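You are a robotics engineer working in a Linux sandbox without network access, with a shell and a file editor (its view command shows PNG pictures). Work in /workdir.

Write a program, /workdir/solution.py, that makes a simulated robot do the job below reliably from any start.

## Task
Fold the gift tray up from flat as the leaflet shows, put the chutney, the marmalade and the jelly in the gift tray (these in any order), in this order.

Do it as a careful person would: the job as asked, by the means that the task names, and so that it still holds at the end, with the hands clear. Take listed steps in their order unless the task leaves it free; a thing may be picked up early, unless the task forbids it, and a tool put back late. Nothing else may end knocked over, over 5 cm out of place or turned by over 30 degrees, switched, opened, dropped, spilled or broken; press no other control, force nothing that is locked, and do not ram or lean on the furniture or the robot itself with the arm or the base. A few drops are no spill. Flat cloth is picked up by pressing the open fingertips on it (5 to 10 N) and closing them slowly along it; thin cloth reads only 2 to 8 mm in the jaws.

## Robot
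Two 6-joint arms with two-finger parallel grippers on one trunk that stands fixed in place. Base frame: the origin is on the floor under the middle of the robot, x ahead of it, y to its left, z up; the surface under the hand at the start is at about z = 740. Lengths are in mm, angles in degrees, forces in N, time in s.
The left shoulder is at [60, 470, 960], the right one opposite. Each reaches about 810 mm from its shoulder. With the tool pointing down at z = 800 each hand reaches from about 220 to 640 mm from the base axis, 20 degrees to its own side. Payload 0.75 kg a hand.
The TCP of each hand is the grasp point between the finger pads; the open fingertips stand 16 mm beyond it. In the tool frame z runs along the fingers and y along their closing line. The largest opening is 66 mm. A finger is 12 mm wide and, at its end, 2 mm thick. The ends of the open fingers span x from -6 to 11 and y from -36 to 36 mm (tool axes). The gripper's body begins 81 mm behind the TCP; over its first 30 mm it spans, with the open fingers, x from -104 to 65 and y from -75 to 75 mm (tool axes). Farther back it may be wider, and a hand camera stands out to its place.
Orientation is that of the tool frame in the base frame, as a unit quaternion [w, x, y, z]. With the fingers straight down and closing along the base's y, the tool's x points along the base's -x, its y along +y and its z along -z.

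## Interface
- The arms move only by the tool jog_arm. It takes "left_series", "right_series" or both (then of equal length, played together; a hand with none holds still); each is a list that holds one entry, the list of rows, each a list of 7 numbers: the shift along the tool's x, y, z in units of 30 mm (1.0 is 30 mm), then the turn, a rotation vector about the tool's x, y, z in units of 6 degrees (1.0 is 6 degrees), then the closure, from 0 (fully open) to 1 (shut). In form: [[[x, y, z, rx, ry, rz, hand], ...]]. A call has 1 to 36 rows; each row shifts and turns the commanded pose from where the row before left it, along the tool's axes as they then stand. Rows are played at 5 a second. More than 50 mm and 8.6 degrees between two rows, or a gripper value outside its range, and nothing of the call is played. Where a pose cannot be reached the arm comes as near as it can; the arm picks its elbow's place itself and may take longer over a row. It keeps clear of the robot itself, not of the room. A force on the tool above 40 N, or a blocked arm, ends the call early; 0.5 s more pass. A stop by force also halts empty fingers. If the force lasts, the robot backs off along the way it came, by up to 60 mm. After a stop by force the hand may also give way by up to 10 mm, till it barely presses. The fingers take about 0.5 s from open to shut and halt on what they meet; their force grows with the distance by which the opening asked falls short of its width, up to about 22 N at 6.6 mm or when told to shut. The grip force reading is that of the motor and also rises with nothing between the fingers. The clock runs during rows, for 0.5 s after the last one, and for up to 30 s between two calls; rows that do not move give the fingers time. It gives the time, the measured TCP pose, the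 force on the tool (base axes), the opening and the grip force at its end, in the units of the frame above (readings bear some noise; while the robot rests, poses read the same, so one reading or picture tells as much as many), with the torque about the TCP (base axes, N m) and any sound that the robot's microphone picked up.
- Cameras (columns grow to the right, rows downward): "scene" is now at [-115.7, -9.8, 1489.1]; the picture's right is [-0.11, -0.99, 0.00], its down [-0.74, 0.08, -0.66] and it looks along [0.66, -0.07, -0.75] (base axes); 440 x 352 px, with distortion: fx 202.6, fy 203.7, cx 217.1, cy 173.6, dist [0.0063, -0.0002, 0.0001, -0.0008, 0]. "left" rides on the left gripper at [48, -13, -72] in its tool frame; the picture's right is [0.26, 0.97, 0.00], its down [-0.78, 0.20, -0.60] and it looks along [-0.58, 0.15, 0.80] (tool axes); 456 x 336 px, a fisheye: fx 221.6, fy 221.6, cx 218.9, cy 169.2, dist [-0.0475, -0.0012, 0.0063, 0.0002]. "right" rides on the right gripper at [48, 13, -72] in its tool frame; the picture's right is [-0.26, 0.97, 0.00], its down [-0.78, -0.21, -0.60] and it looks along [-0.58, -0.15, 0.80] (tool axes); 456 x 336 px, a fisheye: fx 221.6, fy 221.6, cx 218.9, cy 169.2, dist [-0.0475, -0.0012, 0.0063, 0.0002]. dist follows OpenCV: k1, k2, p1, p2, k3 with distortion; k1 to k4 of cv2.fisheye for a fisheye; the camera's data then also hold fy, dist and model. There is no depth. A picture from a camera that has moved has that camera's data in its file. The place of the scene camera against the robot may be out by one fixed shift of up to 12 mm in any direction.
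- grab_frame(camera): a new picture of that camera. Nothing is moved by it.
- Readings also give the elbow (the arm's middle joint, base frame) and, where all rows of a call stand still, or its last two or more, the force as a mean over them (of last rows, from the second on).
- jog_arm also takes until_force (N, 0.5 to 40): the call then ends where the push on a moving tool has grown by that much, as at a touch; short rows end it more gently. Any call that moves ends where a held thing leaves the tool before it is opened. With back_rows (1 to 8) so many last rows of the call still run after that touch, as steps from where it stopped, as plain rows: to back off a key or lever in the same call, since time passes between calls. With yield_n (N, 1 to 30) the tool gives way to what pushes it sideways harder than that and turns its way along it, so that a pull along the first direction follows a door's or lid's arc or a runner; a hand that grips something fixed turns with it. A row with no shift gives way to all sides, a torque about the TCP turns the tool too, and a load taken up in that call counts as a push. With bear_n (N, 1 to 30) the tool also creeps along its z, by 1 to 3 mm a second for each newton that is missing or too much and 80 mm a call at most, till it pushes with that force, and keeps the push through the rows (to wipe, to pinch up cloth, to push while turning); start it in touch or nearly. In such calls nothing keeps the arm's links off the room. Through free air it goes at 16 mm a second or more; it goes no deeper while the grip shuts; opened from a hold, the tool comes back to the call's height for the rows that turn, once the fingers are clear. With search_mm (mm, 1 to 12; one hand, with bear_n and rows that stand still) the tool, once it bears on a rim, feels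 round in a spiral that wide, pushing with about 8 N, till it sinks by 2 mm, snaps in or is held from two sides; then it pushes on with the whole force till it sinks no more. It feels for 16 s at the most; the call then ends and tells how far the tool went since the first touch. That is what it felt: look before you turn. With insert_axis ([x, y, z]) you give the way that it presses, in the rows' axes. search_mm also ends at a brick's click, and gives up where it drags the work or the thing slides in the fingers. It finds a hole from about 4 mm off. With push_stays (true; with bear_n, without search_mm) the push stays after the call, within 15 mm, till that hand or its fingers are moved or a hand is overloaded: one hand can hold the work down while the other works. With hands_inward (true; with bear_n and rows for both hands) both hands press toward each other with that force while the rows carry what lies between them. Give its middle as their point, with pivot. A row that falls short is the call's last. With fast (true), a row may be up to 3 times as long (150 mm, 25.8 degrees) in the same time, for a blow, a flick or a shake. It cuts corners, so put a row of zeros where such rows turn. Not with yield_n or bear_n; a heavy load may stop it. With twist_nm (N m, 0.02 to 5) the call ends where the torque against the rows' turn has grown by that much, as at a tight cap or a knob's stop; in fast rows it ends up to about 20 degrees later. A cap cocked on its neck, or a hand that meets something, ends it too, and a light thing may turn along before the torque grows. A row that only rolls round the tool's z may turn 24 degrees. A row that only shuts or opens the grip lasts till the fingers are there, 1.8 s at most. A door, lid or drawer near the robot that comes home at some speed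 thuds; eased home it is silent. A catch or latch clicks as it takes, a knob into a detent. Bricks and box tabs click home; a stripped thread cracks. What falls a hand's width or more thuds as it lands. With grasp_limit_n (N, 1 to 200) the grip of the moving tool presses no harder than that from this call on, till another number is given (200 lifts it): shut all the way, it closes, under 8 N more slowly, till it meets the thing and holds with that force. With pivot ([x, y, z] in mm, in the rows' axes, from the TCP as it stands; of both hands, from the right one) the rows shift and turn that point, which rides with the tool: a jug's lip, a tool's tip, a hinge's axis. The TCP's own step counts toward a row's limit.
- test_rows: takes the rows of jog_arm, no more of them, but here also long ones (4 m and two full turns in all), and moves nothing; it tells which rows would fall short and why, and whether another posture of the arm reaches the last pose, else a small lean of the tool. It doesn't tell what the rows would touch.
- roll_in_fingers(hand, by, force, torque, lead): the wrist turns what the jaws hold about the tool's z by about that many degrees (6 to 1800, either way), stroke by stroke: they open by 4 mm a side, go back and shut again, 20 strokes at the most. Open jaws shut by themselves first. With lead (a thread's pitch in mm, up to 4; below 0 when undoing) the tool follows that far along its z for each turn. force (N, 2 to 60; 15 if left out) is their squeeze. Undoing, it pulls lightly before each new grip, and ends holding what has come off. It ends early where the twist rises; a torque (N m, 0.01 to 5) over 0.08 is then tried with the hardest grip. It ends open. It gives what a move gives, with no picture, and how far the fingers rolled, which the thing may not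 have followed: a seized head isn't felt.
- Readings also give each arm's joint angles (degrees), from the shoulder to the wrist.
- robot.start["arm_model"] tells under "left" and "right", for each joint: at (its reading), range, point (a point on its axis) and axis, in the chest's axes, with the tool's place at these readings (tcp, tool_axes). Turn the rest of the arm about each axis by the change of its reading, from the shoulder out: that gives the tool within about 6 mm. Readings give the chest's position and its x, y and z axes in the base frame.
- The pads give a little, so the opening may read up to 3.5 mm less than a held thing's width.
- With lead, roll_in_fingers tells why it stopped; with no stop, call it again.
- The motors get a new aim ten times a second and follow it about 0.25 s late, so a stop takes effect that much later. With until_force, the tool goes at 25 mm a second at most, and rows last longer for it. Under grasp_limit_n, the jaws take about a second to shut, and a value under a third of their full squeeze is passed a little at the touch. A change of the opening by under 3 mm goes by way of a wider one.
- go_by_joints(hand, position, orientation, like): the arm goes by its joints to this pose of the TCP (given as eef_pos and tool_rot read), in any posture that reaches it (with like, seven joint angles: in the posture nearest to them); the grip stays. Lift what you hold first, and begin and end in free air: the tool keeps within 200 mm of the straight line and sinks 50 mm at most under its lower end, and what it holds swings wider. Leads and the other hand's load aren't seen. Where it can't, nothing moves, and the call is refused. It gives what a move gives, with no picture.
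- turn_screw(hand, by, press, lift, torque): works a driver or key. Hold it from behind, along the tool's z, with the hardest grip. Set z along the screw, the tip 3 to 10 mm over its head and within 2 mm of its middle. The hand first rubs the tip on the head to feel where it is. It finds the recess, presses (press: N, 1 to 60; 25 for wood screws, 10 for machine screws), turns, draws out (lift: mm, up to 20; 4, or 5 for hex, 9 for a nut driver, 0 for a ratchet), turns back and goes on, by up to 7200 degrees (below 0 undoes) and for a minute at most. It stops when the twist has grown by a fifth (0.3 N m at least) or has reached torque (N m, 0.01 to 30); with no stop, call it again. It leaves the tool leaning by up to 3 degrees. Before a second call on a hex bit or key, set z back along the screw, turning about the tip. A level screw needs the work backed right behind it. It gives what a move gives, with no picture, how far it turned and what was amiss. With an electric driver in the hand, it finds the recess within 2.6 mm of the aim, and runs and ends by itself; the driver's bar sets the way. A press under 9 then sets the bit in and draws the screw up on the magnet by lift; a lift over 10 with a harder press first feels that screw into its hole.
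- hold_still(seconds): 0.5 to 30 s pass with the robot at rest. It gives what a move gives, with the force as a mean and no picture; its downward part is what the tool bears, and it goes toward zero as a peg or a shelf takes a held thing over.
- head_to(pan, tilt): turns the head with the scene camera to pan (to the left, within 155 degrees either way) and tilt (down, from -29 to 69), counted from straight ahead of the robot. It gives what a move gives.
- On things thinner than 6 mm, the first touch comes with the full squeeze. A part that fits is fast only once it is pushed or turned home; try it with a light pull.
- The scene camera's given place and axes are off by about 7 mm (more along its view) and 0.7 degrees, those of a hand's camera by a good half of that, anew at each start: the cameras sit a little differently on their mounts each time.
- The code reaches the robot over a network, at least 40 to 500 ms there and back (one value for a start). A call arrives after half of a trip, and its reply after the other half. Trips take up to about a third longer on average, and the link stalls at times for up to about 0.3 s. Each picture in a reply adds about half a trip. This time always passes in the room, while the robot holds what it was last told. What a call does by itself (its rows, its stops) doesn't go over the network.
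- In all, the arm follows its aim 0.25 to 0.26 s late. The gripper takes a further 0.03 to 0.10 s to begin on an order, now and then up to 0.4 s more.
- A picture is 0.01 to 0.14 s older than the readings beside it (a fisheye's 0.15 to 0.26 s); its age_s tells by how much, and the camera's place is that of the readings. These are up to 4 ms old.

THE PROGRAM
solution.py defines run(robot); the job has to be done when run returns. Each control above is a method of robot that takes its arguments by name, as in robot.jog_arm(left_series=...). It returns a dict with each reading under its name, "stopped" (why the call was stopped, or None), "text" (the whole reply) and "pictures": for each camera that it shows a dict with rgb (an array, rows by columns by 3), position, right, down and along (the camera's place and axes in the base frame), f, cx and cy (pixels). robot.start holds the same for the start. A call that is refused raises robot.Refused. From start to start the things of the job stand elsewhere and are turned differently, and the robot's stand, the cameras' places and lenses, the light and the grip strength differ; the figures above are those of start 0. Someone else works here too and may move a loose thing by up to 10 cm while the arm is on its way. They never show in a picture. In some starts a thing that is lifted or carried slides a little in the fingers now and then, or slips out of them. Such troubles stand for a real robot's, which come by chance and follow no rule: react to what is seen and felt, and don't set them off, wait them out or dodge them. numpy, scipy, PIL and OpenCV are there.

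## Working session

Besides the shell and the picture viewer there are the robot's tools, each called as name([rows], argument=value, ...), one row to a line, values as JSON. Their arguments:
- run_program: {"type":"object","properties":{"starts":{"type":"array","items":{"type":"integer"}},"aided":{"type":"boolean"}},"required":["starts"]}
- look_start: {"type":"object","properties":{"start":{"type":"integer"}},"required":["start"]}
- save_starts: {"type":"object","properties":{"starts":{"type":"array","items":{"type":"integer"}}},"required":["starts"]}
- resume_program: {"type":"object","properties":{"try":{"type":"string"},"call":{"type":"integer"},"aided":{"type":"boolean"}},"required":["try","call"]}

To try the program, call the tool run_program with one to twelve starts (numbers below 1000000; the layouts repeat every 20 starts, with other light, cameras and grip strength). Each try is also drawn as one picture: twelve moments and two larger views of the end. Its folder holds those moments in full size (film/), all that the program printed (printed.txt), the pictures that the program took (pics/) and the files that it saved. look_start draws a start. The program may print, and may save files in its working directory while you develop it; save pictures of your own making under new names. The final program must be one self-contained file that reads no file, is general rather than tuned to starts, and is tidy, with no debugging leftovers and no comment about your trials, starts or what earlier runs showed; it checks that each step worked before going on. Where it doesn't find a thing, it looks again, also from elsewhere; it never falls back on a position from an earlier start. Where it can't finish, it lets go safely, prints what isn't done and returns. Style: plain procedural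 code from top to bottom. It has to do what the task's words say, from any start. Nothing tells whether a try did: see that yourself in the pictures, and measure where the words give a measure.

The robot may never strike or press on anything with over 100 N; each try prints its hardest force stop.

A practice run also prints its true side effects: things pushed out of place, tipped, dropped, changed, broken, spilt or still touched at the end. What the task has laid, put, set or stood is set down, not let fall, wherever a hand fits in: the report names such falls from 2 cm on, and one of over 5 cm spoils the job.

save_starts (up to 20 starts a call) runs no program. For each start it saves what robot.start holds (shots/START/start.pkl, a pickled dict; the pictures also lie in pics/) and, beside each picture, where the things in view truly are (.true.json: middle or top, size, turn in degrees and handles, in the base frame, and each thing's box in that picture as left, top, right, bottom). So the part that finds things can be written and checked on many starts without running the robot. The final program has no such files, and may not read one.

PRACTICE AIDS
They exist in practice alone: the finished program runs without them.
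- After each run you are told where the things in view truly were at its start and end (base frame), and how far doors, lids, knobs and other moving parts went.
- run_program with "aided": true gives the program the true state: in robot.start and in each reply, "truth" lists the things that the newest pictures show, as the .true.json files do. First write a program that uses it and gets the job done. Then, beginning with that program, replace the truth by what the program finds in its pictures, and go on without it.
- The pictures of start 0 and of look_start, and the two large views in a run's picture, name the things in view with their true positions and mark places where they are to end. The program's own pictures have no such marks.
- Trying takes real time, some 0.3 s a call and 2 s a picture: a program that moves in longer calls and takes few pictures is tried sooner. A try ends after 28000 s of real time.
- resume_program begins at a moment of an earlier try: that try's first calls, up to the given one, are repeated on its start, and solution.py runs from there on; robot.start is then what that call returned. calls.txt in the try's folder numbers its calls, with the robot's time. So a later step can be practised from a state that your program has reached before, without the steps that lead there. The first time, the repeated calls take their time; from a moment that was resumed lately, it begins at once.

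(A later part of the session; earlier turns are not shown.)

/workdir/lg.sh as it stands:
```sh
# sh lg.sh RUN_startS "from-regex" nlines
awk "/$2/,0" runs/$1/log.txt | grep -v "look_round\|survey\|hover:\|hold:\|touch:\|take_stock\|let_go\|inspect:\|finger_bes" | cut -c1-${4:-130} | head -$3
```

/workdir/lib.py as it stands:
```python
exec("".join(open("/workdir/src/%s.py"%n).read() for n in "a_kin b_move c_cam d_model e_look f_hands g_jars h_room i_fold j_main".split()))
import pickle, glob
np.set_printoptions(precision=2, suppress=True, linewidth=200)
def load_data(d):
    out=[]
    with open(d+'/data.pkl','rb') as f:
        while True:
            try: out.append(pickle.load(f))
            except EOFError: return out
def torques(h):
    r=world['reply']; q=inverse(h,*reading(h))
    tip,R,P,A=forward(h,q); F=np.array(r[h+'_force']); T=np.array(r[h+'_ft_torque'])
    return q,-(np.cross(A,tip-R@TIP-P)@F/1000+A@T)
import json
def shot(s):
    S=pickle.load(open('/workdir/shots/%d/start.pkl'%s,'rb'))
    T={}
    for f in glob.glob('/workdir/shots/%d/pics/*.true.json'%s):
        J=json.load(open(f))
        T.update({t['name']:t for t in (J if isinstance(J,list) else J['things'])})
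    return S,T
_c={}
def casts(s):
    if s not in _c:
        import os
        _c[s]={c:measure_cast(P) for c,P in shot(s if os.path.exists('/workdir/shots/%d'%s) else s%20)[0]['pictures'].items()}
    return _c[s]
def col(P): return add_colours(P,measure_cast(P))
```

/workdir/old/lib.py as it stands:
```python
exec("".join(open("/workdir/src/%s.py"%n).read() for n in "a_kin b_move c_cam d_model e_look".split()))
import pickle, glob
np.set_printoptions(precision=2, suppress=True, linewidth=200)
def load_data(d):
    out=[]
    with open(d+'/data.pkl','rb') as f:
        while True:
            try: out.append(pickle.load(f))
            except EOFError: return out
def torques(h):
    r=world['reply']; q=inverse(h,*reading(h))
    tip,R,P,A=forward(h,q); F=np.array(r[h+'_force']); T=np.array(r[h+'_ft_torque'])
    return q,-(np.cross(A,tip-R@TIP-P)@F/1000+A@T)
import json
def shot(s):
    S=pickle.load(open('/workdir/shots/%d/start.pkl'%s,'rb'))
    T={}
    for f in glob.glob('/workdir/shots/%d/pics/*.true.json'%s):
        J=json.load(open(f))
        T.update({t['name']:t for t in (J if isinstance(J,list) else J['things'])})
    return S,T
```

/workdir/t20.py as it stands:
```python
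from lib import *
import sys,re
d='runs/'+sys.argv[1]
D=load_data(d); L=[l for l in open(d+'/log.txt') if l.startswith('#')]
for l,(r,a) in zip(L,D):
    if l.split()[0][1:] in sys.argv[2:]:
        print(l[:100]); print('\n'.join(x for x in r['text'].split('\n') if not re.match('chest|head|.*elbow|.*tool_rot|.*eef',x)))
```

```bash
cd /workdir && cat src/e_look.py src/f_hands.py
```

```text
JAR_RADIUS, LID_RADIUS, JAR_HEIGHT = 23.5, 22.3, 62.0
JARS = ("chutney", "marmalade", "jelly")
FINGER_EDGE = np.array([[-16.7, 33, -60.2], [-5, 33, 0], [4.9, 32.7, 0], [13.7, 52, -43.2]])


def at(x, y, z):
    """A point given in the tray's axes."""
    return world["origin"] + world["axes"] @ vec(x, y, z)


def facing(spin, lean_x=0.0, lean_y=0.0):
    """Tool axes: spun about the vertical, the body leaning toward the tray's x and y."""
    return world["axes"] @ rot("y", lean_x) @ rot("x", -lean_y) @ rot("z", spin) @ DOWN


def in_tray(point):
    return (point - world["origin"]) @ world["axes"]


def angle(*key):
    return world["angles"][CREASES.index(key)]


def walls_up():
    return max(angle("wall", sx) for sx in SIGNS) > 30


def expect(key, *angles):
    first = CREASES.index(key)
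    world["angles"][first:first + len(angles)] = angles


def yaw_of(R):
    return np.degrees(np.arctan2(R[1, 0] - R[0, 1], R[0, 0] + R[1, 1]))


def grab(camera):
    return add_colours(world["robot"].grab_frame(camera=camera)["pictures"][camera], world["casts"][camera])


def calibrate_camera(hand, picture):
    """The camera's pose on the gripper, from where the open fingers show in its picture."""
    tip, R = reading(hand)
    place, axes = camera_of(picture)
    camera = (R.T @ (place - tip), R.T @ axes)
    points, ways = [], []
    for sy in SIGNS:
        edge = FINGER_EDGE * [1, sy, 1]
        for a, b, n in zip(edge, edge[1:], (20, 8, 20)):
            points += [a + (b - a) * (i + 1) / (n + 1) for i in range(n)]
            ways += [sy * unit(b - a)] * n
    points = np.array(points)
    along = project(picture, camera, points + ways) - project(picture, camera, points)
    normals = along[:, ::-1] * [1, -1] / np.linalg.norm(along, axis=1, keepdims=True)
    best = np.zeros(3)
    for step, blur in ((2, 3), (0.6, 1.5), (0.15, 0.8)):
        light = cv2.GaussianBlur(np.clip(picture["light"], 0.25, 0.7), (0, 0), blur)
        shifts = best + step * np.mgrid[-6:7, -6:7, -6:7].reshape(3, -1).T
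        pixels = project(picture, camera, points - shifts[:, None])
        contrast = sample(light, pixels + (blur + 0.7) * normals) - sample(light, pixels - (blur + 0.7) * normals)
        best = shifts[np.argmax(contrast.mean(1))]
    arms[hand]["camera"] = (camera[0] + best, camera[1])


def hand_camera(hand):
    tip, R = true_pose(hand)
    return tip + R @ arms[hand]["camera"][0], R @ arms[hand]["camera"][1]


def hide_jars(picture, camera, feet):
    """Leave the jars out of what the picture tells about the card."""
    ring = [(JAR_RADIUS + 6) * rot("z", a)[0] + z * UP for a in range(0, 360, 20) for z in (0, JAR_HEIGHT + 4)]
    for foot in feet:
        seen = (foot + ring - camera[0]) @ camera[1]
        if seen[:, 2].min() > 0:
            hull = cv2.convexHull(to_pixels(picture, seen).astype(np.int32))
            for layer in ("light", "card"):
                cv2.fillConvexPoly(picture[layer], hull, 0)


def look(hand, creases=(), close=False):
    """Find the tray with a hand's camera: its place, its creases' angles, and the hand's true height and lean."""
    arm, picture = arms[hand], grab(hand)
    if not close:
        height, *lean = np.median(arm["errors"], 0)
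        correct(hand, height * UP, from_rotvec(lean))
    place, axes = hand_camera(hand)
    hide_jars(picture, (place, axes), world["jars"].values())
    camera, angles = (in_tray(place), world["axes"].T @ axes), world["angles"]
    known = 1 / min(len(arm["errors"]) ** 2, 3 if creases and not walls_up() else 10)
    doubt = vec(4, 4, 1, 0.2, 0.2, 0.5) if close else vec(10, 10, 10 * known, 3 * known, 3 * known, 3)

    def fit_from(camera, start):
        loose = [0 if key[0] != "wall" and a > 70 else 12 if key in creases else 0 if abs(a) < 3 else 1.5 for key, a in zip(CREASES, start)]
        fit = fit_outline(picture, camera, start, np.r_[doubt, loose], (20, 12, 8, 5, 3, 3)[close:])
        return {**fit, "merit": fit["good"] * fit["share"] ** 2 * (1 if start is angles else 0.85)}

    guesses = [(camera, angles)]
    if not close:
        guesses.append((search_place(picture, camera, angles, (16, 8, 4, 2)), angles))
    if creases:
        guesses.append(search_creases(picture, *guesses[-1], 2 * creases))
    fit = max((fit_from(*guess) for guess in guesses), key=lambda fit: fit["merit"])
    points, share = (20, 0.4) if apart(fit["camera"][0], camera[0]) < 8 and len(world["seated"]) == 2 else (30, 0.6)
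    if fit["good"] < points or fit["share"] < share:
        raise Trouble(f"the {hand} camera doesn't make out the tray")
    R = fit["camera"][1] @ arm["camera"][1].T
    tip = fit["camera"][0] - R @ arm["camera"][0]
    read_tip, read_R = reading(hand)
    if "yaw" in world and len(arm["spins"]) < 7:
        arm["spins"].append(np.clip(world["yaw"] - yaw_of(read_R @ R.T), -7, 7))
    axes = rot("z", yaw_of(read_R @ R.T) + np.median(arm["spins"] or [0]))
    shift, twist = (TABLE + tip[2] - read_tip[2]) * UP, axes @ R @ read_R.T
    world.update(origin=read_tip + shift - axes @ tip, axes=axes, angles=fit["angles"])
    for key in creases:
        if key[0] == "ear":
            expect(key, measure_ear(picture, fit["camera"], fit["angles"], key))
    arm["errors"] = [np.r_[shift[2], to_rotvec(twist)]] + [error for error in arm["errors"] if error.any()]
    correct(hand, shift, twist)
    return fit


def from_above(picture, camera, image, xs, ys, z):
    """A layer of the picture, laid on a level plane: rows by x, columns by y."""
    grid = np.stack(np.meshgrid(xs, ys, [z], indexing="ij"), -1)[:, :, 0]
    return sample(image, project(picture, camera, grid))


def find_tray(picture):
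    """The tray's origin and axes in a picture of the scene camera, or None."""
    place, axes = camera_of(picture)
    xs, ys = np.arange(200, 760, 4.0), np.arange(-560, 560, 4.0)
    card = cv2.morphologyEx((from_above(picture, (place, axes), picture["card"], xs, ys, TABLE) > 0).astype(np.uint8), cv2.MORPH_OPEN, np.ones((5, 5)))
    _, labels, stats, _ = cv2.connectedComponentsWithStats(card)
    guesses = [(world["origin"], world["axes"])] if "origin" in world else []
    for label in 1 + np.argsort(-stats[1:, cv2.CC_STAT_AREA])[:3]:
        i, j = np.nonzero(labels == label)
        along = np.linalg.eigh(np.cov(i, j))[1][:, 1]
        guesses.append((vec(xs[i].mean(), ys[j].mean(), TABLE), rot("z", np.degrees(np.arctan2(along[1], along[0])) % 180 - 90)))
    if not guesses:
        return None
    camera = max((search_place(picture, ((place - origin) @ R, R.T @ axes), world["angles"], (16, 8, 4)) for origin, R in guesses),
                 key=lambda camera: agreement(picture, camera, world["angles"]))
    camera = fit_outline(picture, camera, world["angles"], np.r_[40, 40, 6, 0.5, 0.5, 4, np.zeros(len(CREASES))], (5, 3, 3))["camera"]
    mask = silhouette(picture, camera, world["angles"])
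    core, ring = cv2.erode(mask, np.ones((3, 3))) > 0, cv2.dilate(mask, np.ones((11, 11))) > mask
    if core.sum() < 700 or np.mean(picture["card"][core] > 0) - np.mean(picture["card"][ring] > 0) < 0.5:
        return None
    sights = (vec([0, 100, 0], [0, -100, 0]) - camera[0]) @ camera[1] @ axes.T
    left, right = place + sights * (TABLE - place[2]) / sights[:, 2:]
    return (left + right) / 2, rot("z", np.degrees(np.arctan2(right[0] - left[0], left[1] - right[1])))


def find_table_edge(picture):
    """How far ahead the table begins: the first dark line on the way from the tray to the robot."""
    xs = np.arange(world["origin"][0], 190, -2.0)
    light = from_above(picture, camera_of(picture), picture["light"], xs, np.arange(-280, 280, 8.0), TABLE) + 0.02
    fall = np.median(light[6:] / light[:-6], axis=1)
    first = np.argmax(np.r_[fall[:-1] < 0.85, True])
    return xs[first + np.argmin(fall[first:first + 6]) + 3]


def lid_colour(picture, name):
    red, blue = picture["red"], picture["blue"]
    depth, steps, hue = {"chutney": (red, (0.22, 0.37, 0.55), ramp(blue, 0.0, 0.12) * ramp(blue - 0.4 * red, 0.32, 0.2)),
                         "marmalade": (red - 0.3 * blue, (0.07, 0.2, 0.32), ramp(blue, 0.14, 0.06) * ramp(red + 0.6 * blue, 0.55, 0.42)),
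                         "jelly": (blue - 0.25 * picture["light"], (0.12, 0.21, 0.33), ramp(blue - red, 0.03, 0.15) * ramp(red, -0.1, 0.0))}[name]
    return (np.interp(depth, steps, (0, 0.6, 1)) * hue * ramp(picture["light"], 0.2, 0.3)).astype(np.float32)


def find_lid(picture, camera, name, xs, ys):
    """Where on a grid a disc of the lid's colour stands out most, its last known place being favoured, and how well."""
    colour = from_above(picture, camera, lid_colour(picture, name), xs, ys, TABLE + JAR_HEIGHT)
    n = int(45 / (xs[1] - xs[0]))
    x, y = np.mgrid[-n:n + 1, -n:n + 1] * (xs[1] - xs[0])
    spots = [np.hypot(x, y) < LID_RADIUS] + [np.hypot(x - 37 * np.cos(a), y - 37 * np.sin(a)) < 8 for a in np.arange(12) * np.pi / 6]
    disc, *ring = [cv2.filter2D(colour, -1, spot / spot.sum()) for spot in spots]
    score = disc - np.maximum(np.mean(ring, 0), np.minimum(ring[:6], ring[6:]).max(0))
    last = world["jars"].get(name, 0 * UP)
    i, j = np.unravel_index(np.argmax(score + 0.12 * (np.hypot(xs[:, None] - last[0], ys - last[1]) < 50)), score.shape)
    return vec(xs[i], ys[j], TABLE), score[i, j]


def fit_lid(picture, camera, foot, lower=6):
    """Lay the lid's rim on the picture's colour edges; gives the jar's foot and the share of the rim that is seen."""
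    image = np.log(cv2.GaussianBlur(picture["rgb"].astype(np.float32), (0, 0), 0.9) + 20)
    ways = np.array([rot("z", a)[0] for a in range(0, 360, 8)])
    weight = np.where(ways @ (camera[0] - foot) < JAR_RADIUS, 1, 0.3)
    for step, blur, levels in ((2.0, 1.8, lower // 2), (0.6, 1.2, 3)):
        feet = foot + step * np.mgrid[-6:7, -6:7, -levels:4].reshape(3, -1).T
        inside, outside = [sample(image, project(picture, camera, feet[:, None] + JAR_HEIGHT * UP + (LID_RADIUS + s * blur) * ways)) for s in SIGNS]
        contrast = np.linalg.norm(inside - outside, axis=2)
        best = np.argmax(np.sqrt(np.minimum(contrast, 0.8)) @ weight)
        foot = feet[best]
    return foot, (contrast[best] > 0.1) @ weight / weight.sum()


def look_at_jar(hand, name):
    """Find a jar with a hand's camera; gives how far it is from where it was thought to be."""
    picture, camera, near = grab(hand), hand_camera(hand), world["jars"][name]
    foot, score = find_lid(picture, camera, name, near[0] + np.arange(-120, 121, 2.0), near[1] + np.arange(-120, 121, 2.0))
    foot, share = fit_lid(picture, camera, foot)
    if score < 0.15 or share < 0.5:
        raise Trouble(f"the {hand} camera doesn't see the {name}")
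    world["jars"][name] = vec(foot[0], foot[1], TABLE)
    correct(hand, arms[hand]["shift"] + (TABLE - foot[2]) * UP, arms[hand]["twist"])
    return np.linalg.norm(world["jars"][name] - near)


def find_jars(picture):
    feet, camera = {}, camera_of(picture)
    for name in ("jelly", "chutney", "marmalade"):
        foot, score = find_lid(picture, camera, name, np.arange(world["edge"] - 15, 760, 3.0), np.arange(-620, 620, 3.0))
        if score > 0.35:
            feet[name] = foot + 7 * unit((foot - camera[0]) * [1, 1, 0])
            hide_jars(picture, camera, [feet[name]])
    return feet


def survey():
    """Find the tray and the jars with the scene camera, turning the head if one is missing."""
    for head in (None, (0, 52), (25, 48), (-25, 48)):
        if head:
            note(world["robot"].head_to(pan=head[0], tilt=head[1]))
        picture = grab("scene")
        origin, axes = find_tray(picture) or (None, None)
        if origin is None:
            continue
        if "origin" not in world or np.linalg.norm(origin - world["origin"]) > 35 or abs(yaw_of(axes.T @ world["axes"])) > 8:
            world.update(origin=origin, axes=axes)
        world.setdefault("edge", find_table_edge(picture))
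        feet = find_jars(picture)
        if len(feet) == len(JARS):
            world.update(view=picture, yaw=yaw_of(axes), jars={name: foot + world["origin"] - origin for name, foot in feet.items()})
            return
    raise Trouble("the tray or a jar is not to be seen")


def route(hand, tip, R):
    """The legs to a pose with open fingers, by way of a height that clears the jars and the wrist's mid-range."""
    here, here_R = arms[hand]["goal"]
    start, end = [vec(point[0], point[1], max(point[2], TABLE + 105)) for point in (here, tip)]
    halfway = [to((start + end) / 2, DOWN, 66)] if abs(yaw_of(R @ DOWN) - yaw_of(here_R @ DOWN)) > 120 else []
    return [to(push=0 * UP, rows=3 if arms[hand]["push"].any() else 1), to(start, step=15),
            *halfway, to(end, R, 66), to(tip, step=15), to(rows=2)]


def route_aside(hand):
    return route(hand, vec(300, 430 * SIDE[hand], 960), DOWN)


def hover(hand, tip, R):
    """Go to a pose over the tray and find the tray from there."""
    origin, axes = world["origin"], world["axes"]
    move(hand, *route(hand, tip, R))
    look(hand)
    if np.linalg.norm(world["origin"] - origin) > 45 or abs(yaw_of(axes.T @ world["axes"])) > 12:
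        raise Trouble("the tray has been moved")


def touch(hand, tip, force):
    """Lower the fingertips on what lies at this point, take that for their true height, and press."""
    move(hand, to(tip + 3 * UP, step=4), to(tip - 2 * UP, push=-6 * UP, rows=4), to())
    above = true_pose(hand)[0][2] - tip[2]
    if above > 12:
        raise Trouble(f"something is under the {hand} hand")
    if above > -5:
        correct(hand, arms[hand]["shift"] - above * UP, arms[hand]["twist"])
        rest_at(hand, tip)
    move(hand, to(tip, push=-force * UP, rows=2))


def hold(hand, x, y, force, lean_x=0, lean_y=30):
    """Press the card to the table with closed fingers."""
    R = within_reach(hand, at(x, y, 0), rot("y", lean_x) @ rot("x", -lean_y * SIDE[hand]) @ DOWN)
    hover(hand, at(x, y, 75), R)
    move(hand, to(at(x, y, 60), within_reach(hand, at(x, y, 0), R), 0, rows=3), to(at(x, y, 15), step=12))
    touch(hand, at(x, y, CARD), force)


def over_end(hand):
    """The pose over the hand's end of the tray from which its camera sees all of the card."""
    return at(0, 190 * SIDE[hand], 85), facing(-90 * SIDE[hand])


def inspect(hand, creases=()):
    """Let the tray go and measure these creases."""
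    move_both({hand: route(hand, *over_end(hand)), OTHER[hand]: route_aside(OTHER[hand])})
    world.pop("yaw", None)
    look(hand, creases)


def let_go():
    """After a mishap: ease off, open the fingers unless one would be driven into the table, and rise."""
    for hand in HANDS:
        take_stock(hand)
        if abs(arms[hand]["goal"][1][2, 1]) < 0.3 or width(hand) > 30:
            jaws(hand, 66)
    for hand in sorted(HANDS, key=width, reverse=True):
        move(hand, *route(hand, *arms[hand]["goal"])[:2])
```

```bash
cd /workdir && cat src/g_jars.py src/h_room.py
```

```text
def grip_point(foot, R):
    return foot + 46 * UP + 12 * R[:, 2]


def others(name):
    return [foot for other, foot in world["jars"].items() if other != name]


def wall_distance(point):
    """How far a point is from the line of the tray's walls, seen from above; below zero inside."""
    beyond = np.abs(in_tray(point)[:2]) - [61, 116]
    return np.linalg.norm(np.maximum(beyond, 0)) + min(beyond.max(), 0)


def best_grip(hand, name, foot, lean):
    """Cost and tool axes of the best spin for holding a jar here: in reach, the fingers and the camera clear."""
    x, y, _ = foot - shoulder(hand)
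    grips = []
    for spin in range(-75, 76, 15):
        R = rot("z", np.degrees(np.arctan2(y, x)) + spin) @ rot("y", -lean) @ DOWN
        fingers = [foot + 38 * s * R[:, 1] for s in SIGNS]
        low_parts = fingers + [grip_point(foot, R) + R @ vec(55, 0, -90)] * (lean > 25)
        gaps = [apart(part, other) - JAR_RADIUS - 12 for part in low_parts for other in others(name)]
        gaps += [abs(wall_distance(finger)) - 8 for finger in fingers if walls_up()]
        roll, pitch = inverse(hand, grip_point(foot, R), R)[3:5]
        spare = min(spare_reach(hand, grip_point(foot, R), R), pitch - 8, 105 - abs(roll))
        grips.append((abs(spin) / 10 + 2 * max(0, 15 - min(gaps)) + max(0, 35 - spare) / 5 + 1000 * (spare < 10), R))
    return min(grips, key=lambda grip: grip[0])


def plan_carry(name, spot):
    """The hand, and its axes at the jar and at the spot, for moving a jar upright; None if out of reach."""
    plans = []
    for hand in HANDS:
        for lean in range(0, 50, 5):
            (cost, R), (spot_cost, spot_R) = [best_grip(hand, name, foot, lean) for foot in (world["jars"][name], spot)]
            plans.append((cost + spot_cost + abs(lean - 15) / 5, hand, R, spot_R))
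    cost, *plan = min(plans, key=lambda plan: plan[0])
    return plan if cost < 1000 else None


def check_grip(hand, name):
    if not holds_jar(hand):
        raise Trouble(f"the {name} is not in the {hand} hand")


def pick_up(hand, name, R):
    move(hand, *route(hand, grip_point(world["jars"][name], R) + 55 * UP, R))
    look_at_jar(hand, name)
    for _ in range(4):
        tip = grip_point(world["jars"][name], R)
        if spare_reach(hand, tip, R) < 3:
            raise Trouble(f"the {name} has been moved")
        move(hand, to(tip + 42 * UP, step=15), to(rows=2))
        settle(hand, within=2)
        if look_at_jar(hand, name) < 6:
            break
    tip = grip_point(world["jars"][name], R)
    move(hand, to(tip + 36 * UP, rows=2), to(tip, step=8), to())
    jaws(hand, 0)
    check_grip(hand, name)


def carry(hand, name, spot, R):
    """Carry the held jar to over a spot, just so high that it clears what is in its way even if it slides in the fingers."""
    tip, start_R = arms[hand]["goal"]
    start = tip - grip_point(0, start_R)
    parts = np.linspace(0, 1, 2 + int(apart(start, spot) / 18))
    feet = [(start + t * (spot - start)) * [1, 1, 0] + TABLE * UP for t in parts]
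    turns = [start_R @ from_rotvec(t * to_rotvec(start_R.T @ R)) for t in parts]
    heights = []
    for foot, turn in zip(feet, turns):
        near_jar = any(apart(foot + s * turn[:, 1], other) < 57 for s in (-24, 0, 24) for other in others(name))
        near_wall = walls_up() and wall_distance(foot) < (50 if len(world["seated"]) == 2 else 150)
        heights.append(max(34, 82 * near_wall, 98 * near_jar))
    heights = [max(h - 1.2 * apart(foot, other) for h, other in zip(heights, feet)) for foot in feet]
    move(hand, *[to(grip_point(foot + h * UP, turn), turn, step=22) for foot, turn, h in zip(feet, turns, heights)], to(rows=2))
    check_grip(hand, name)
    world["jars"][name] = fit_lid(grab(hand), hand_camera(hand), true_pose(hand)[0] - grip_point(0, R), lower=34)[0]
    arms[hand]["slip"] = max(0, (true_pose(hand)[0] - grip_point(world["jars"][name], R))[2])


def set_down(hand, name, spot):
    """Lower the held jar till it is felt to stand, and let it go; tells whether the spot was free."""
    tip, R = arms[hand]["goal"]
    down = grip_point(spot, R) + arms[hand]["slip"] * UP
    move(hand, to(vec(down[0], down[1], tip[2]), step=12), to(down + 22 * UP, step=8))
    if true_pose(hand)[0][2] > down[2] + 36:
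        move(hand, to(tip, step=12))
        return False
    step = np.clip(apart(spot, shoulder(hand)) ** 2 / 35000, 3.5, 8)
    halts = 0
    for height in np.arange(22 - step, -17, -step):
        before = true_pose(hand)[0][2]
        move(hand, to(down + height * UP, step=4))
        check_grip(hand, name)
        halts += before - true_pose(hand)[0][2] < 0.55 * step
        if halts > (true_pose(hand)[0][2] > down[2] + 12):
            break
    rest_at(hand, vec(down[0], down[1], true_pose(hand)[0][2]))
    move(hand, to(), to(gap=66, rows=3), to(rows=2), to(down + 48 * UP, step=12), to(rows=2))
    world["jars"][name] = vec(spot[0], spot[1], TABLE)
    return True


def move_jar(name, spot, into_tray=False):
    """Stand a jar on a spot, or else back where it stood."""
    plan = plan_carry(name, spot)
    if not plan:
        raise Trouble(f"the {name} is out of reach")
    hand, R, spot_R = plan
    slot = in_tray(spot)
    pick_up(hand, name, R)
    home = world["jars"][name]
    try:
        carry(hand, name, spot, spot_R)
        for _ in range(3 * into_tray):
            look(hand)
            spot = at(*slot)
            if apart(spot, world["jars"][name]) < 25:
                break
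            carry(hand, name, spot, spot_R)
        stands = set_down(hand, name, spot)
    except Trouble:
        check_grip(hand, name)
        take_stock(hand)
        stands = False
    if not stands:
        carry(hand, name, home, R)
        set_down(hand, name, home)
        raise Trouble(f"the {name} found no place to stand")
    look_at_jar(hand, name)


def is_packed(name):
    return wall_distance(world["jars"][name]) < -12


def pack(name, y):
    """Stand a jar in the tray, at this place along it or as near as the other jars allow."""
    def merit(spot):
        return 5 * min([56] + [apart(spot, other) for other in others(name)]) - apart(spot, at(0, y, 0))

    if not is_packed(name):
        move_jar(name, max((at(across, along, CARD) for across in (0, -16, 16) for along in range(-72, 73, 6)), key=merit), into_tray=True)
    return is_packed(name)


def work_place():
    """Where both hands reach all of the card, and all of it lies on the table."""
    x = np.clip(world["edge"] + 122, 390, 425)
    return vec(x, 0.4 * (x - 390) + 5, TABLE)


def is_in_place():
    return apart(world["origin"], work_place()) < 25 and abs(yaw_of(world["axes"])) < 9


def slide_poses(origin, yaw):
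    """The tray's poses on its way to the work place."""
    steps = 2 + int(max(apart(origin, work_place()) / 7, abs(yaw) / 2.5))
    return [(origin + t * (work_place() - origin), rot("z", (1 - t) * yaw)) for t in np.linspace(0, 1, steps)]


def is_in_the_way(foot, margin=0):
    """Whether the card or the hands would meet a jar here, in sliding the tray or in folding it."""
    poses = [(world["origin"], world["axes"])] if is_in_place() else slide_poses(world["origin"], yaw_of(world["axes"]))
    zones = [(poses[-1], (189, 252)), (poses[-1], (64, 304))] + [(pose, size) for pose in poses for size in ((150, 215), (106, 264))]
    return any(np.all(np.abs((foot - origin) @ axes)[:2] < vec(*size) + margin) for (origin, axes), size in zones)


def park(name):
    """Stand a jar on the nearest spot of bare table beside the work place."""
    feet, picture = world["jars"], world["view"]
    xs, ys = np.arange(max(world["edge"] + 50, 280), 760, 15), np.arange(min([-345] + [foot[1] for foot in feet.values()]), 480, 15)
    covered = from_above(picture, camera_of(picture), picture["pink"] * (picture["light"] > 0.5), xs, ys, TABLE).ravel() > 0.25
    grid = np.array([(x, y, TABLE) for x in xs for y in ys])
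    aside = np.array([not is_in_the_way(spot, 25) for spot in grid])

    def cost(spot):
        clutter = np.sum(np.linalg.norm(grid[covered & aside] - spot, axis=1) < 120)
        stretch = min(apart(spot, shoulder(hand)) for hand in HANDS) - 550
        return apart(spot, feet[name]) + max(0, 350 - spot[0]) + 8 * clutter + 5 * max(0, stretch)

    for spot in sorted(grid[aside & (grid[:, 0] < 640)], key=cost):
        if all(apart(spot, other) > 90 for other in others(name)) and plan_carry(name, spot):
            return move_jar(name, spot)
    raise Trouble(f"there is no free place for the {name}")


def slide_tray():
    """Press on the card with both hands and slide it to the work place."""
    spots, views = {}, []
    for hand in HANDS:
        spots[hand] = vec(0, SIDE[hand] * (60 if walls_up() else np.clip(100 - SIDE[hand] * world["origin"][1], 90, 190)), 0)
        hold(hand, 0, spots[hand][1], 9, lean_y=17)
        views.append(np.r_[world["origin"], yaw_of(world["axes"])])
    *origin, yaw = np.mean(views, 0)
    poses, paths, ends = slide_poses(vec(*origin), yaw), {}, {}
    for hand in HANDS:
        tips = np.array([place + axes @ spots[hand] for place, axes in poses])
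        tips += arms[hand]["goal"][0] - tips[0]
        upright = rot("x", -17 * SIDE[hand]) @ DOWN
        paths[hand] = [to(tip, within_reach(hand, tip, upright), push=-9 * UP + 1.5 * unit(tip - last)) for last, tip in zip(tips, tips[1:])]
        ends[hand] = tips[-1]
    for _ in range(4):
        move_both({hand: paths[hand] + [to()] for hand in HANDS})
        short = {hand: (ends[hand] - true_pose(hand)[0]) * [1, 1, 0] for hand in HANDS}
        stretch = (short["left"] - short["right"]) * [0, 0.5, 0]
        short = {hand: short[hand] - SIDE[hand] * stretch for hand in HANDS}
        if max(np.linalg.norm(left) for left in short.values()) < 4:
            break
        paths = {hand: [to(arms[hand]["goal"][0] + short[hand], step=5)] for hand in HANDS}
    for hand in HANDS:
        rest_at(hand, vec(*true_pose(hand)[0][:2], ends[hand][2]))
    move_both({hand: [to(push=-9 * UP, rows=2)] for hand in HANDS})
    world.update(origin=work_place(), axes=np.eye(3))
    inspect("left")


def look_round():
    move_both({hand: route_aside(hand) for hand in HANDS})
    for hand in HANDS:
        if np.abs(inverse(hand, *reading(hand)) - arms[hand]["q"]).max() > 1.5:
            command(hand, arms[hand]["command"])
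    survey()


def make_room():
    """Clear the jars out of the way and bring the tray to the work place."""
    for _ in range(8):
        blocking = [name for name in JARS if is_in_the_way(world["jars"][name])]
        if blocking:
            park(max(blocking, key=lambda name: abs(world["jars"][name][1])))
        elif is_in_place():
            return
        else:
            slide_tray()
            look_round()
    raise Trouble("there is no room to fold the tray")
```

```bash
cd /workdir && cat src/i_fold.py src/j_main.py src/x_dev.py
```

```text
def pad_at(x, y, z, side, R):
    """Where the open left hand has to be for the finger on that side of the tray to be at this point."""
    return at(x, y, z) + 33 * side * R[:, 1]


def finger_beside_edge(side, y, R, force):
    """Set the open left hand down with its outer finger on the table, just outside a long edge of the card."""
    hover("left", pad_at(104 * side, y, 70, side, R), R)
    move("left", to(pad_at(112 * side, y, 15, side, R), step=12), to(rows=2))
    look("left", close=True)
    touch("left", pad_at(109 * side, y, 0, side, R), force)


def loosen_wall(sx):
    """Break a long wall's crease: pin the wall down and lift the rest of the card by the opposite edge."""
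    y = (0 if sx > 0 else 80) - world["origin"][1]
    hold("right", 69 * sx, y - 30, 18, lean_x=np.interp(world["origin"][0], [415, 440], [6, -2]) if sx > 0 else -12)
    R = within_reach("left", at(35 - 45 * sx, y, 0), facing(90, -7 * sx))
    finger_beside_edge(-sx, y, R, 5)
    inward = sx * world["axes"][:, 0]

    def edge(a, push, **pace):
        c, s = np.cos(np.radians(a)), np.sin(np.radians(a))
        force = push[0] * (c * inward - s * UP) + push[1] * (s * inward + c * UP)
        return to(pad_at(sx * (HALF_WIDTH - 163 * c), y, 163 * s, -sx, R), push=force, **pace)

    move_both({"left": [edge(0, (5, -5), rows=4), edge(0, (7, -2.5), rows=6), edge(0, (7, -1), rows=3)],
               "right": [to(push=-18 * UP - 3 * inward, rows=10)]})
    move("left", edge(2, (7, 0.3), step=1.5), edge(6, (7, 0.6), step=3), *[edge(a, (6.5 + sx, 1.3), step=4) for a in (13, 25, 36, 46 - 4 * sx)], to())
    move("left", *[edge(a, (2.7, 1.2), step=6) for a in (35, 26, 18, 12)])
    move_both({"left": [to(push=0 * UP, rows=2), to(pad_at(-114 * sx, y, 22, -sx, R), rows=4)], "right": [to(push=-18 * UP, rows=2)]})
    expect(("wall", sx), 10)


def raise_wall(sx):
    """Sweep a long wall up and far over the floor, so that it springs back to upright."""
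    y = 80 if sx > 0 else 35
    hold("right", 1 - 3 * sx, y - 77, 20, lean_x=0 if sx > 0 else 7, lean_y=32)
    R = within_reach("left", at(80 * sx, y, 0), facing(90, 10, 22) if sx > 0 else facing(82, -13, 18))
    first = max(9, angle("wall", sx))
    finger_beside_edge(sx, y, R, 2)
    inward, overlap = -sx * world["axes"][:, 0], min(11, WALL * np.sin(np.radians(first)))

    def sweep(a, effort=1, rows=1):
        c, s = np.cos(np.radians(a)), np.sin(np.radians(a))
        out, z = (WALL * c + 1.5 * s - overlap / 3, WALL * s - overlap) if a < 72 else (35 * c + 1.5 * s, 35 * s - 1.5 * c)
        force = (4.5 + 0.35 * max(0, a - 127)) * (s * inward + c * UP)
        return to(pad_at(sx * (HALF_WIDTH + out), y, z, sx, R), push=effort * force + 3 * max(0, 1 - a / 50) * inward, rows=rows)

    angles = np.r_[np.arange(first, 100, 6), np.arange(100, 164, 3), 163, 163]
    move("left", to(sweep(first)["tip"] - 8 * inward, push=0 * UP, rows=2, step=10), sweep(first, 0, rows=4))
    move_both({"left": [sweep(a) for a in angles],
               "right": [to(push=-22 * UP - 4 * np.sin(np.radians(max(a, 90))) * min(1, a / 50) * inward) for a in angles]})
    move("left", *[sweep(a, 0) for a in np.linspace(160, 90, 6)], to(pad_at(sx * (HALF_WIDTH + 17), y, 40, sx, R)))
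    expect(("wall", sx), 85)
    expect(("ear", sx, -1), -36, -36)


def fold_ears(hand):
    """Sweep the two ears at the hand's end far in, so that they spring back to lie across the end."""
    sy = SIDE[hand]
    hold(OTHER[hand], 0, -20 * sy, 15)
    hover(hand, *over_end(hand))

    def sweep(sx, a, z=9, clear=0, step=8):
        along, off, lean = [np.interp(a, [-50, 0, 45, 90, 130, 170], values)
                            for values in ([40, 43, 42, 38, 34, 30], [12, 7, 8, 13, 17, 11], [3, 14, 16, 6, 0, 0])]
        c, s = np.cos(np.radians(a)), np.sin(np.radians(a))
        tip = at(sx * (62 - along * s + (off + clear) * c), sy * (EAR_CREASE + along * c + (off + clear) * s), z)
        return to(tip, within_reach(hand, tip, facing(0, sx * lean, sy * lean)), 0, step=step)

    for sx in (1, -1):
        if not ear_is_in(sx, sy):
            move(hand, sweep(sx, -50, 80, 8, 30), sweep(sx, -50, 9, 8, 12))
            move(hand, *[sweep(sx, a) for a in np.linspace(-50, 172, 21)], to())
            move(hand, *[sweep(sx, a) for a in np.linspace(156, 90, 5)], sweep(sx, 80, 80, 0, 12))
            expect(("ear", sx, sy), 88)
            # The sweep presses the long wall outward; nudge it upright again.
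            R = within_reach(hand, at(88 * sx, 100 * sy, 35), facing(0))
            move(hand, *[to(at(x * sx, 100 * sy, z), R, step=step) for x, z, step in ((90, 70, 25), (90, 35, 12), (66, 35, 5), (66, 35, 5), (80, 40, 8), (80, 80, 15))])


def ear_is_in(sx, sy):
    return angle("ear", sx, sy) > 70


def loosen_end(hand):
    """Break an end wall's crease: take the near wall and tip the tray up on that end."""
    sy = SIDE[hand]
    hover(hand, at(-35, 130 * sy, 90), facing(-90 * sy))
    grip, R, pivot = at(-59.5, 78 * sy, 7), facing(-90 * sy, 0, -10 * sy), at(0, HALF_LENGTH * sy, 0)
    move(hand, to(at(-63, 74 * sy, 64), R, 30, step=12), to(), to(grip, step=12), to(gap=0, rows=4), to(rows=2))

    def tip_up(a):
        turn = from_rotvec(-sy * np.radians(a) * world["axes"][:, 0])
        return to(pivot + turn @ (grip - pivot) + 7 * UP * min(1, a / 12), turn @ R)

    move(hand, *[tip_up(a) for a in np.linspace(0, 50, 13)], to())
    move(hand, *[tip_up(a) for a in np.linspace(50, 0, 11)], to(rows=2), to(gap=30, rows=3), to(at(-63, 74 * sy, 65), step=15))
    expect(("outer", sy), 20)


def roll_end(hand):
    """Push the end wall up, roll the inner wall over the ears, pinch the two and push the tabs into their slots."""
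    sy = SIDE[hand]
    hold(OTHER[hand], 0, -10 * sy, 16, lean_y=28)
    hover(hand, *over_end(hand))
    R, inward = facing(0), -sy * world["axes"][:, 1]
    rest = vec(*[angle(name, sy) for name in END])

    def finger(out, z, gap=66, push=0 * UP, **pace):
        """A leg for the finger nearer to the tray's middle."""
        return to(at(0, sy * (HALF_LENGTH + out + gap / 2), z), R, gap, push, **pace)

    def on_inner_wall(angles, along, off=CARD / 2):
        turns = np.radians(np.cumsum(angles))
        return [WALL, RIM, along] @ np.c_[np.cos(turns), np.sin(turns)] + [off * np.sin(turns[2]), CARD / 2 - off * np.cos(turns[2])]

    if rest[1] < 20:
        move(hand, finger(108, 75, 20, step=15), finger(108, 14, 20, step=12))
        touch(hand, finger(108, 0, 20)["tip"], 0)
        legs = [finger(*on_inner_wall([a, min(5, a / 5), min(5, a / 5)], INNER + 1) + [6.6, -14], 20 if a < 45 else 66,
                       inward * min(3, 1.2 / np.sin(np.radians(a))), step=8) for a in np.linspace(10, 90, 17)]
    else:
        legs = [finger(on_inner_wall(rest, 26, 16)[0], 100), finger(*on_inner_wall(rest, 26, 16), step=12),
                *[finger(*on_inner_wall([a, rest[1] + 16, rest[2]], 26), 66, inward - 2 * UP, step=5) for a in (rest[0] + 12, 76, 90)]]
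    for out, z, gap, push in ((-24, 68, 66, inward), (-24, 52, 46, -4 * UP), (-25, 40, 35, -3 * UP), (-26, 32, 28, -4 * UP), (-26, 12, 28, -4 * UP)):
        if z < legs[-1]["tip"][2] - TABLE - 5:
            legs.append(finger(out, z, gap, push, step=4.5))
    world["clicks"] = 0
    move(hand, *legs, to())
    for gap in (6.5, 5, 3):
        # Closing on the way up lifts the tabs over the floor; sliding down pinched drags them into the slots.
        move(hand, finger(-20, 17, 22, 2 * UP, rows=2), finger(-14, 22, 16, 4 * UP, rows=2), finger(-8, 26, 10, 4 * UP, rows=2), to())
        move(hand, to(gap=gap, push=0 * UP), to(rows=2))
        move(hand, finger(-3 - gap / 2, 12, gap, -12 * UP, rows=6), to(rows=2))
        rest_at(hand, finger(-3 - gap / 2, in_tray(true_pose(hand)[0])[2], gap)["tip"])
        move(hand, to(push=0 * UP, rows=2), finger(-23, 16, 28, rows=3), finger(-25, 12, 28))
        if world["clicks"]:
            break
    move(hand, finger(-20, 60, 28, step=12))
    expect(("outer", sy), *([90, 90, 90] if world["clicks"] else [50, 54, 45]))


def seat_end(hand):
    """Press on the rim over both tabs, so that they are home."""
    sy = SIDE[hand]
    R = within_reach(hand, at(0, 112 * sy, WALL), facing(-90 * sy))
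    hover(hand, at(0, 115 * sy, 75), R)
    move(hand, to(at(0, 115 * sy, 56), step=7))
    settle(hand)
    move(hand, to(at(0, 115 * sy, 47), step=4), to(at(0, 115 * sy, 43), push=-18 * UP, rows=4), to(rows=2), to(at(0, 115 * sy, 60), push=0 * UP, rows=4))
    world["seated"].add(sy)


def attempt(what, step):
    """Try a step till it tells that it is done, looking round before each try."""
    for tries in range(6):
        try:
            if tries:
                let_go()
            look_round()
            if step(tries):
                return
            print(f"{what}: not done yet")
        except (Trouble, world["robot"].Refused) as trouble:
            print(f"{what}: {trouble}")
    let_go()
    raise Trouble(f"could not {what}")


def fold(what, action, hand, creases, is_done):
    """One step of the folding, checked by measuring these creases with this hand's camera."""
    def step(tries):
        make_room()
        if tries:
            inspect(hand, creases)
        if not is_done():
            action()
            inspect(hand, creases)
        return is_done()

    if not is_done():
        attempt(what, step)


def fold_tray():
    walls = [("wall", sx) for sx in SIGNS]
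    for sx, name in ((1, "far"), (-1, "near")):
        fold(f"loosen the {name} wall", lambda: loosen_wall(sx), "left", walls[sx > 0:], lambda: angle("wall", sx) > 8)
    for sx, name in ((1, "far"), (-1, "near")):
        fold(f"raise the {name} wall", lambda: raise_wall(sx), "left", walls, lambda: angle("wall", sx) > 75)
    for hand, sy in SIDE.items():
        ears = [("ear", sx, sy) for sx in SIGNS]
        fold(f"fold the {hand} ears in", lambda: fold_ears(hand), hand, walls + ears, lambda: all(ear_is_in(sx, sy) for sx in SIGNS))
    for hand, sy in SIDE.items():
        end = [(name, sy) for name in END]
        world["clicks"] = 0
        fold(f"loosen the {hand} end", lambda: loosen_end(hand), hand, end[:1], lambda: angle("outer", sy) > 11)
        fold(f"roll the {hand} end in", lambda: roll_end(hand), hand, end, lambda: world["clicks"] and angle("outer", sy) > 78)
        fold(f"seat the {hand} end", lambda: seat_end(hand), hand, end, lambda: sy in world["seated"] and angle("outer", sy) > 78)


def pack_jars():
    for _ in range(3):
        right, middle, left = sorted(JARS, key=lambda name: in_tray(world["jars"][name])[1])
        for name, y in ((middle, 0), (right, -66), (left, 66)):
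            if not is_packed(name):
                attempt(f"put the {name} in", lambda tries: pack(name, y))
        look_round()
        if all(is_packed(name) for name in JARS):
            return
    raise Trouble("the jars do not stay in the tray")


def begin(robot):
    world.update(robot=robot, reply=robot.start, angles=np.zeros(len(CREASES)), jars={}, seated=set(), clicks=0)
    world["casts"] = {camera: measure_cast(picture) for camera, picture in robot.start["pictures"].items()}
    for hand in HANDS:
        arms[hand] = {"command": reading(hand), "bias": np.zeros(6), "gap": 66.0,
                      "shift": np.zeros(3), "twist": np.eye(3), "errors": [np.zeros(4)], "spins": []}
        calibrate_camera(hand, add_colours(robot.start["pictures"][hand], world["casts"][hand]))
    for hand in HANDS:
        take_stock(hand)


def run(robot):
    try:
        begin(robot)
        fold_tray()
        pack_jars()
        print("The tray is folded and holds the three jars.")
    except (Trouble, robot.Refused) as trouble:
        undone = ["folding the tray"] * (len(world["seated"]) < 2)
        undone += [f"putting the {name} in" for name in JARS if name not in world["jars"] or not is_packed(name)]
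        print(f"Stopped: {trouble}. Not done: {', '.join(undone)}.")


# ---- dev helpers
import pickle, time, sys, copy, traceback
np.set_printoptions(precision=1, suppress=True, linewidth=200)
LOG = open("log.txt", "w")
DEV = {"n": 0, "snaps": 0, "A": np.zeros(12), "told": np.zeros(12), "T": {}, "flip": None}
NAMES = "N F nr nl fr fl Ro Rr Ri Lo Lr Li".split()
def log(*a): _print(*a, file=LOG, flush=True)
_print = print
def print(*a):
    _print(*[str(x)[:110] for x in a]); log("PRINT", *a)

def take_truth(r):
    T = {t["name"]: t for t in r.get("truth", []) or []}
    DEV["T"].update(T)
    if "gift tray" in T and DEV["flip"] is None: DEV["flip"] = np.sin(np.radians(T["gift tray"]["yaw"])) < 0
    N, F, L, R = ("front", "back", "left", "right") if DEV["flip"] else ("back", "front", "right", "left")
    for i, k in enumerate(CREASES):
        if k[0] == "wall": n = (N if k[1] < 0 else F) + " wall"
        elif k[0] == "ear": n = (R if k[2] < 0 else L) + " " + (N if k[1] < 0 else F) + " ear"
        else: n = (R if k[1] < 0 else L) + {"outer": " outer wall", "rim": " wall top", "inner": " inner wall"}[k[0]]
        if "gift tray " + n in T: DEV["A"][i] = T["gift tray " + n]["now"]

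def changed():
    A, told = DEV["A"], DEV["told"]
    s = " ".join("%s=%.0f" % (n, a) for n, a, b in zip(NAMES, A, told) if abs(a - b) > 1.4)
    DEV["told"] = np.where(abs(A - told) > 1.4, A, told)
    g = DEV["T"].get("gift tray")
    if g:
        p = np.r_[g["centre"][:2], g["yaw"] % 180 - 90]
        if np.abs(p - DEV.get("p", 0)).max() > 2: DEV["p"] = p; s += " @%s" % p.round().astype(int)
    for n in JARS:
        j = DEV["T"].get(n)
        if j:
            p = np.r_[j["centre"], j.get("tilt") or 0]
            if np.abs(p - DEV.get(n, 0)).max() > 2: DEV[n] = p; s += " %s%s" % (n[:3], p.round().astype(int))
    return s

def caller():
    f = sys._getframe(2)
    while f.f_code.co_name in ("move", "move_both", "command", "jaws", "grab", "call"): f = f.f_back
    return "%s:%d" % (f.f_code.co_name, f.f_lineno - f.f_code.co_firstlineno)

class Counter:
    def __init__(self, robot): self.r = robot; self.start = robot.start; self.Refused = robot.Refused
    def __getattr__(self, name):
        def call(**k):
            DEV["n"] += 1
            r = getattr(self.r, name)(**k)
            take_truth(r)
            if name == "grab_frame":
                DEV["snaps"] += 1
                pickle.dump({"pic": r["pictures"][k["camera"]], "cam": k["camera"], "T": DEV["T"], "A": DEV["A"], "arms": arms, "by": caller(), "args": DEV.get("args"),
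                             "world": {a: ({x: y for x, y in b.items() if x != "pictures"} if a == "reply" else b) for a, b in world.items() if a != "robot"}}, open("snap_%03d.pkl" % DEV["snaps"], "wb"))
                return r
            with open("data.pkl", "ab") as f: pickle.dump(({a: v for a, v in r.items() if a not in ("pictures",)}, arms), f)
            s = ""
            for h in HANDS:
                if (h + "_series" in k or k.get("hand") == h) and "origin" in world:
                    old, world["reply"] = world["reply"], r
                    s += " %s%s e%s w%.0f" % (h[0], in_tray(true_pose(h)[0]).round().astype(int), ((true_pose(h)[0] - arms[h]["goal"][0]) @ world["axes"]).round().astype(int), r[h + "_width"])
                    world["reply"] = old
            known = ("clock", "left_", "right_", "chest", "head pan", "stops so far", "left joints allow", "right joints allow")
            extra = [l[:110] for l in r["text"].split("\n") if l and not l.startswith(known)]
            log(re.sub(r"\[ ", "[", re.sub(" +", " ", "#%d %s%s | %s %s" % (DEV["n"], caller(), s, changed(), "!! %s" % extra if extra else ""))))
            return r
        return call

_look, _look_at_jar, _survey, _attempt, _begin, _run, _touch = look, look_at_jar, survey, attempt, begin, run, touch
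def tray_err():
    g = DEV["T"].get("gift tray")
    est = np.r_[world["origin"][:2], yaw_of(world["axes"])]
    return "err%s" % (est - np.r_[g["centre"][:2], g["yaw"] % 180 - 90]).round().astype(int) if g else "at%s" % est.round().astype(int)
def look(hand, creases=(), close=False):
    DEV["args"] = (creases, close)
    try: F = _look(hand, creases, close)
    except Trouble:
        log("  look", DEV["snaps"], hand, "FAILED"); raise
    log("  look", DEV["snaps"], hand[0], "%d %.2f" % (F["good"], F["share"]), tray_err(), "dz%.1f" % arms[hand]["shift"][2], "tw", np.degrees(to_rotvec(arms[hand]["twist"]))[:2],
        " ".join("%s=%.0f(%.0f)" % (n, a, b) for n, a, b, k in zip(NAMES, world["angles"], DEV["A"], CREASES) if k in creases or DEV["T"] and abs(a - b) > 12))
    return F
def look_at_jar(hand, name):
    DEV["args"] = name
    try: d = _look_at_jar(hand, name)
    except Trouble:
        log("  jar", DEV["snaps"], hand, name, "FAILED"); raise
    j = DEV["T"].get(name)
    log("  jar", DEV["snaps"], hand[0], name, "moved %.1f" % d, "err", (world["jars"][name][:2] - (j["centre"][:2] if j else 0)).round(), "dz%.1f" % arms[hand]["shift"][2])
    return d
def survey():
    _survey()
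    log("  survey", DEV["snaps"], tray_err(), "edge %d" % world["edge"], *[(world["jars"][n][:2] - (DEV["T"][n]["centre"][:2] if n in DEV["T"] else 0)).round().astype(int) for n in JARS], changed())
def touch(hand, tip, force):
    z = arms[hand]["shift"][2]; _touch(hand, tip, force); log("  touch", hand[0], "%.1f" % (z - arms[hand]["shift"][2]))
class Enough(Exception): pass
def attempt(what, step):
    if STOP and what.startswith(STOP): 
        pickle.dump(({k: v for k, v in world.items() if k != "robot"}, arms, DEV), open("stage%d.pkl" % DEV["n"], "wb")); log("== stop call", DEV["n"]); raise Enough()
    pickle.dump(({k: v for k, v in world.items() if k != "robot"}, arms, DEV), open("stage%d.pkl" % DEV["n"], "wb"))
    log("==", what, "call", DEV["n"], "t=%d" % world["reply"]["clock"])
    _attempt(what, step)
def begin(robot):
    if not RESUME:
        take_truth(robot.start); return _begin(robot)
    w, a, d = pickle.load(open("/workdir/runs/%s/stage%d.pkl" % RESUME, "rb"))
    world.update(w); arms.update(a); DEV.update(d); world["robot"] = robot
def run(robot):
    try: _run(Counter(robot))
    except Enough: pass
    except Exception: log(traceback.format_exc()); raise
    log("END t=%d" % world["reply"]["clock"], " ".join("%s=%.0f" % x for x in zip(NAMES, DEV["A"])))
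_carry = carry
def carry(hand, name, spot, R):
    _carry(hand, name, spot, R); log("  slip %.1f" % arms[hand]["slip"])
```

```bash
cd /workdir && sh lg.sh 043_start146 "== roll the right end" 50 200; python3 t20.py 043_start146 280 286 292 | cut -c1-260
```

```text
== roll the right end in call 270 t=732
  look 67 l 102 0.97 err[-6 -6  0] dz4.4 tw [-1.9  2.7] 
  touch l 1.5
  look 68 r 230 0.97 err[ 4  2 -1] dz3.7 tw [1.6 2.6] 
#280 roll_end:17 r[1 -240 12] e[1 -1 -2] w20 | 
  touch r 2.9
#283 roll_end:28 r[2 -147 82] e[2 -38 70] w66 | nr=89 Ro=80 Rr=22 Ri=14 
#284 roll_end:28 r[-2 -106 10] e[-2 2 -2] w28 | F=88 fr=93 Ro=90 Rr=99 Ri=54 
#285 roll_end:31 r[-4 -115 20] e[-4 2 -6] w13 | fr=90 Rr=70 Ri=108 !! ['stopped in row 7 (right hand): the held thing left the tool; the commanded pose is now the measured one']
#286 roll_end:31 l[-20 -2 2] e[-12 -4 -1] w0 | Rr=80 Ri=100 @[396 11 7] 
#287 roll_end:31 r[-2 -112 29] e[-2 5 3] w11 | 
#288 roll_end:32 r[-1 -112 30] e[-1 5 4] w9 | 
#289 roll_end:33 r[-1 -112 16] e[-1 5 4] w9 | Rr=86 Ri=95 !! ['heard: click, click']
#290 roll_end:35 r[3 -109 13] e[3 1 1] w28 | 
#291 roll_end:38 r[2 -112 62] e[2 3 2] w28 | 
PRINT roll the right end in: a pose is out of reach
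PRINT roll the right end in: a pose is out of reach
PRINT roll the right end in: a pose is out of reach
PRINT roll the right end in: a pose is out of reach
PRINT roll the right end in: a pose is out of reach
PRINT roll the right end in: a pose is out of reach
PRINT Stopped: could not roll the right end in. Not done: folding the tray, putting the chutney in, putting the marmalade in, putting the jelly in.
END t=846 N=89 F=88 nr=90 nl=90 fr=90 fl=90 Ro=89 Rr=85 Ri=94 Lo=89 Lr=91 Li=88
#280 roll_end:17 r[1 -240 12] e[1 -1 -2] w20 | 

clock: 764.0
left_force: [4.2, -4.7, 16.1]
left_ft_torque: [0.21, 0.05, 0.03]
left_width: 0.0
left_finger_force: 19.7
left_joint angles: [48.2, 46.5, 0.0, 82.7, 30.3, 33.8, 21.3]
right_force: [0.8, 0.4, 3.7]
right_ft_torque: [0.01, 0.1, 0.04]
right_width: 19.7
right_finger_force: 0.2
right_joint angles: [34.3, 35.4, 0.0, 97.9, -3.9, 45.5, 26.8]
right joints allow a turn about the tool's z of: [140.0, -200.0]
#286 roll_end:31 l[-20 -2 2] e[-12 -4 -1] w0 | Rr=80 Ri=100 @[396 11 7] 

clock: 788.0
left_force: [-1.4, -3.7, 15.4]
left_ft_torque: [-0.34, 0.12, 0.28]
left_width: 0.0
left_finger_force: 19.6
left_joint angles: [49.1, 46.7, 0.0, 82.7, -149.3, -33.9, -157.5]
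right_force: [1.0, 2.1, 0.0]
right_ft_torque: [-0.05, 0.05, -0.04]
right_width: 10.6
right_finger_force: 1.0
right_joint angles: [47.3, 44.4, 0.0, 77.5, -3.4, 57.5, 38.6]
#292 inspect:2 l[-37 355 200] e[6 -75 -20] w57 r[1 -191 84] e[1 -1 -1] w66 | !! ['left hand out of r
clock: 801.9
left_force: [5.2, -3.6, 0.4]
left_ft_torque: [-0.01, -0.03, 0.11]
left_width: 56.8
left_finger_force: 0.1
left_joint angles: [20.5, -12.8, 0.0, 125.0, -175.3, -64.1, -164.2]
left hand out of reach, approached as far as the arm can: row 23 (row 23: joint 4 at its end (1 is at the shoulder); short by 19.0 mm and 4.0 degrees)
right_force: [0.5, 1.0, 3.1]
right_ft_torque: [-0.01, 0.12, 0.02]
right_width: 65.8
right_finger_force: 0.1
right_joint angles: [40.5, 30.4, 0.0, 89.6, -3.8, 59.1, -57.4]
left joints allow a turn about the tool's z of: [10.0, -340.0]
right joints allow a turn about the tool's z of: [230.0, -110.0]
```

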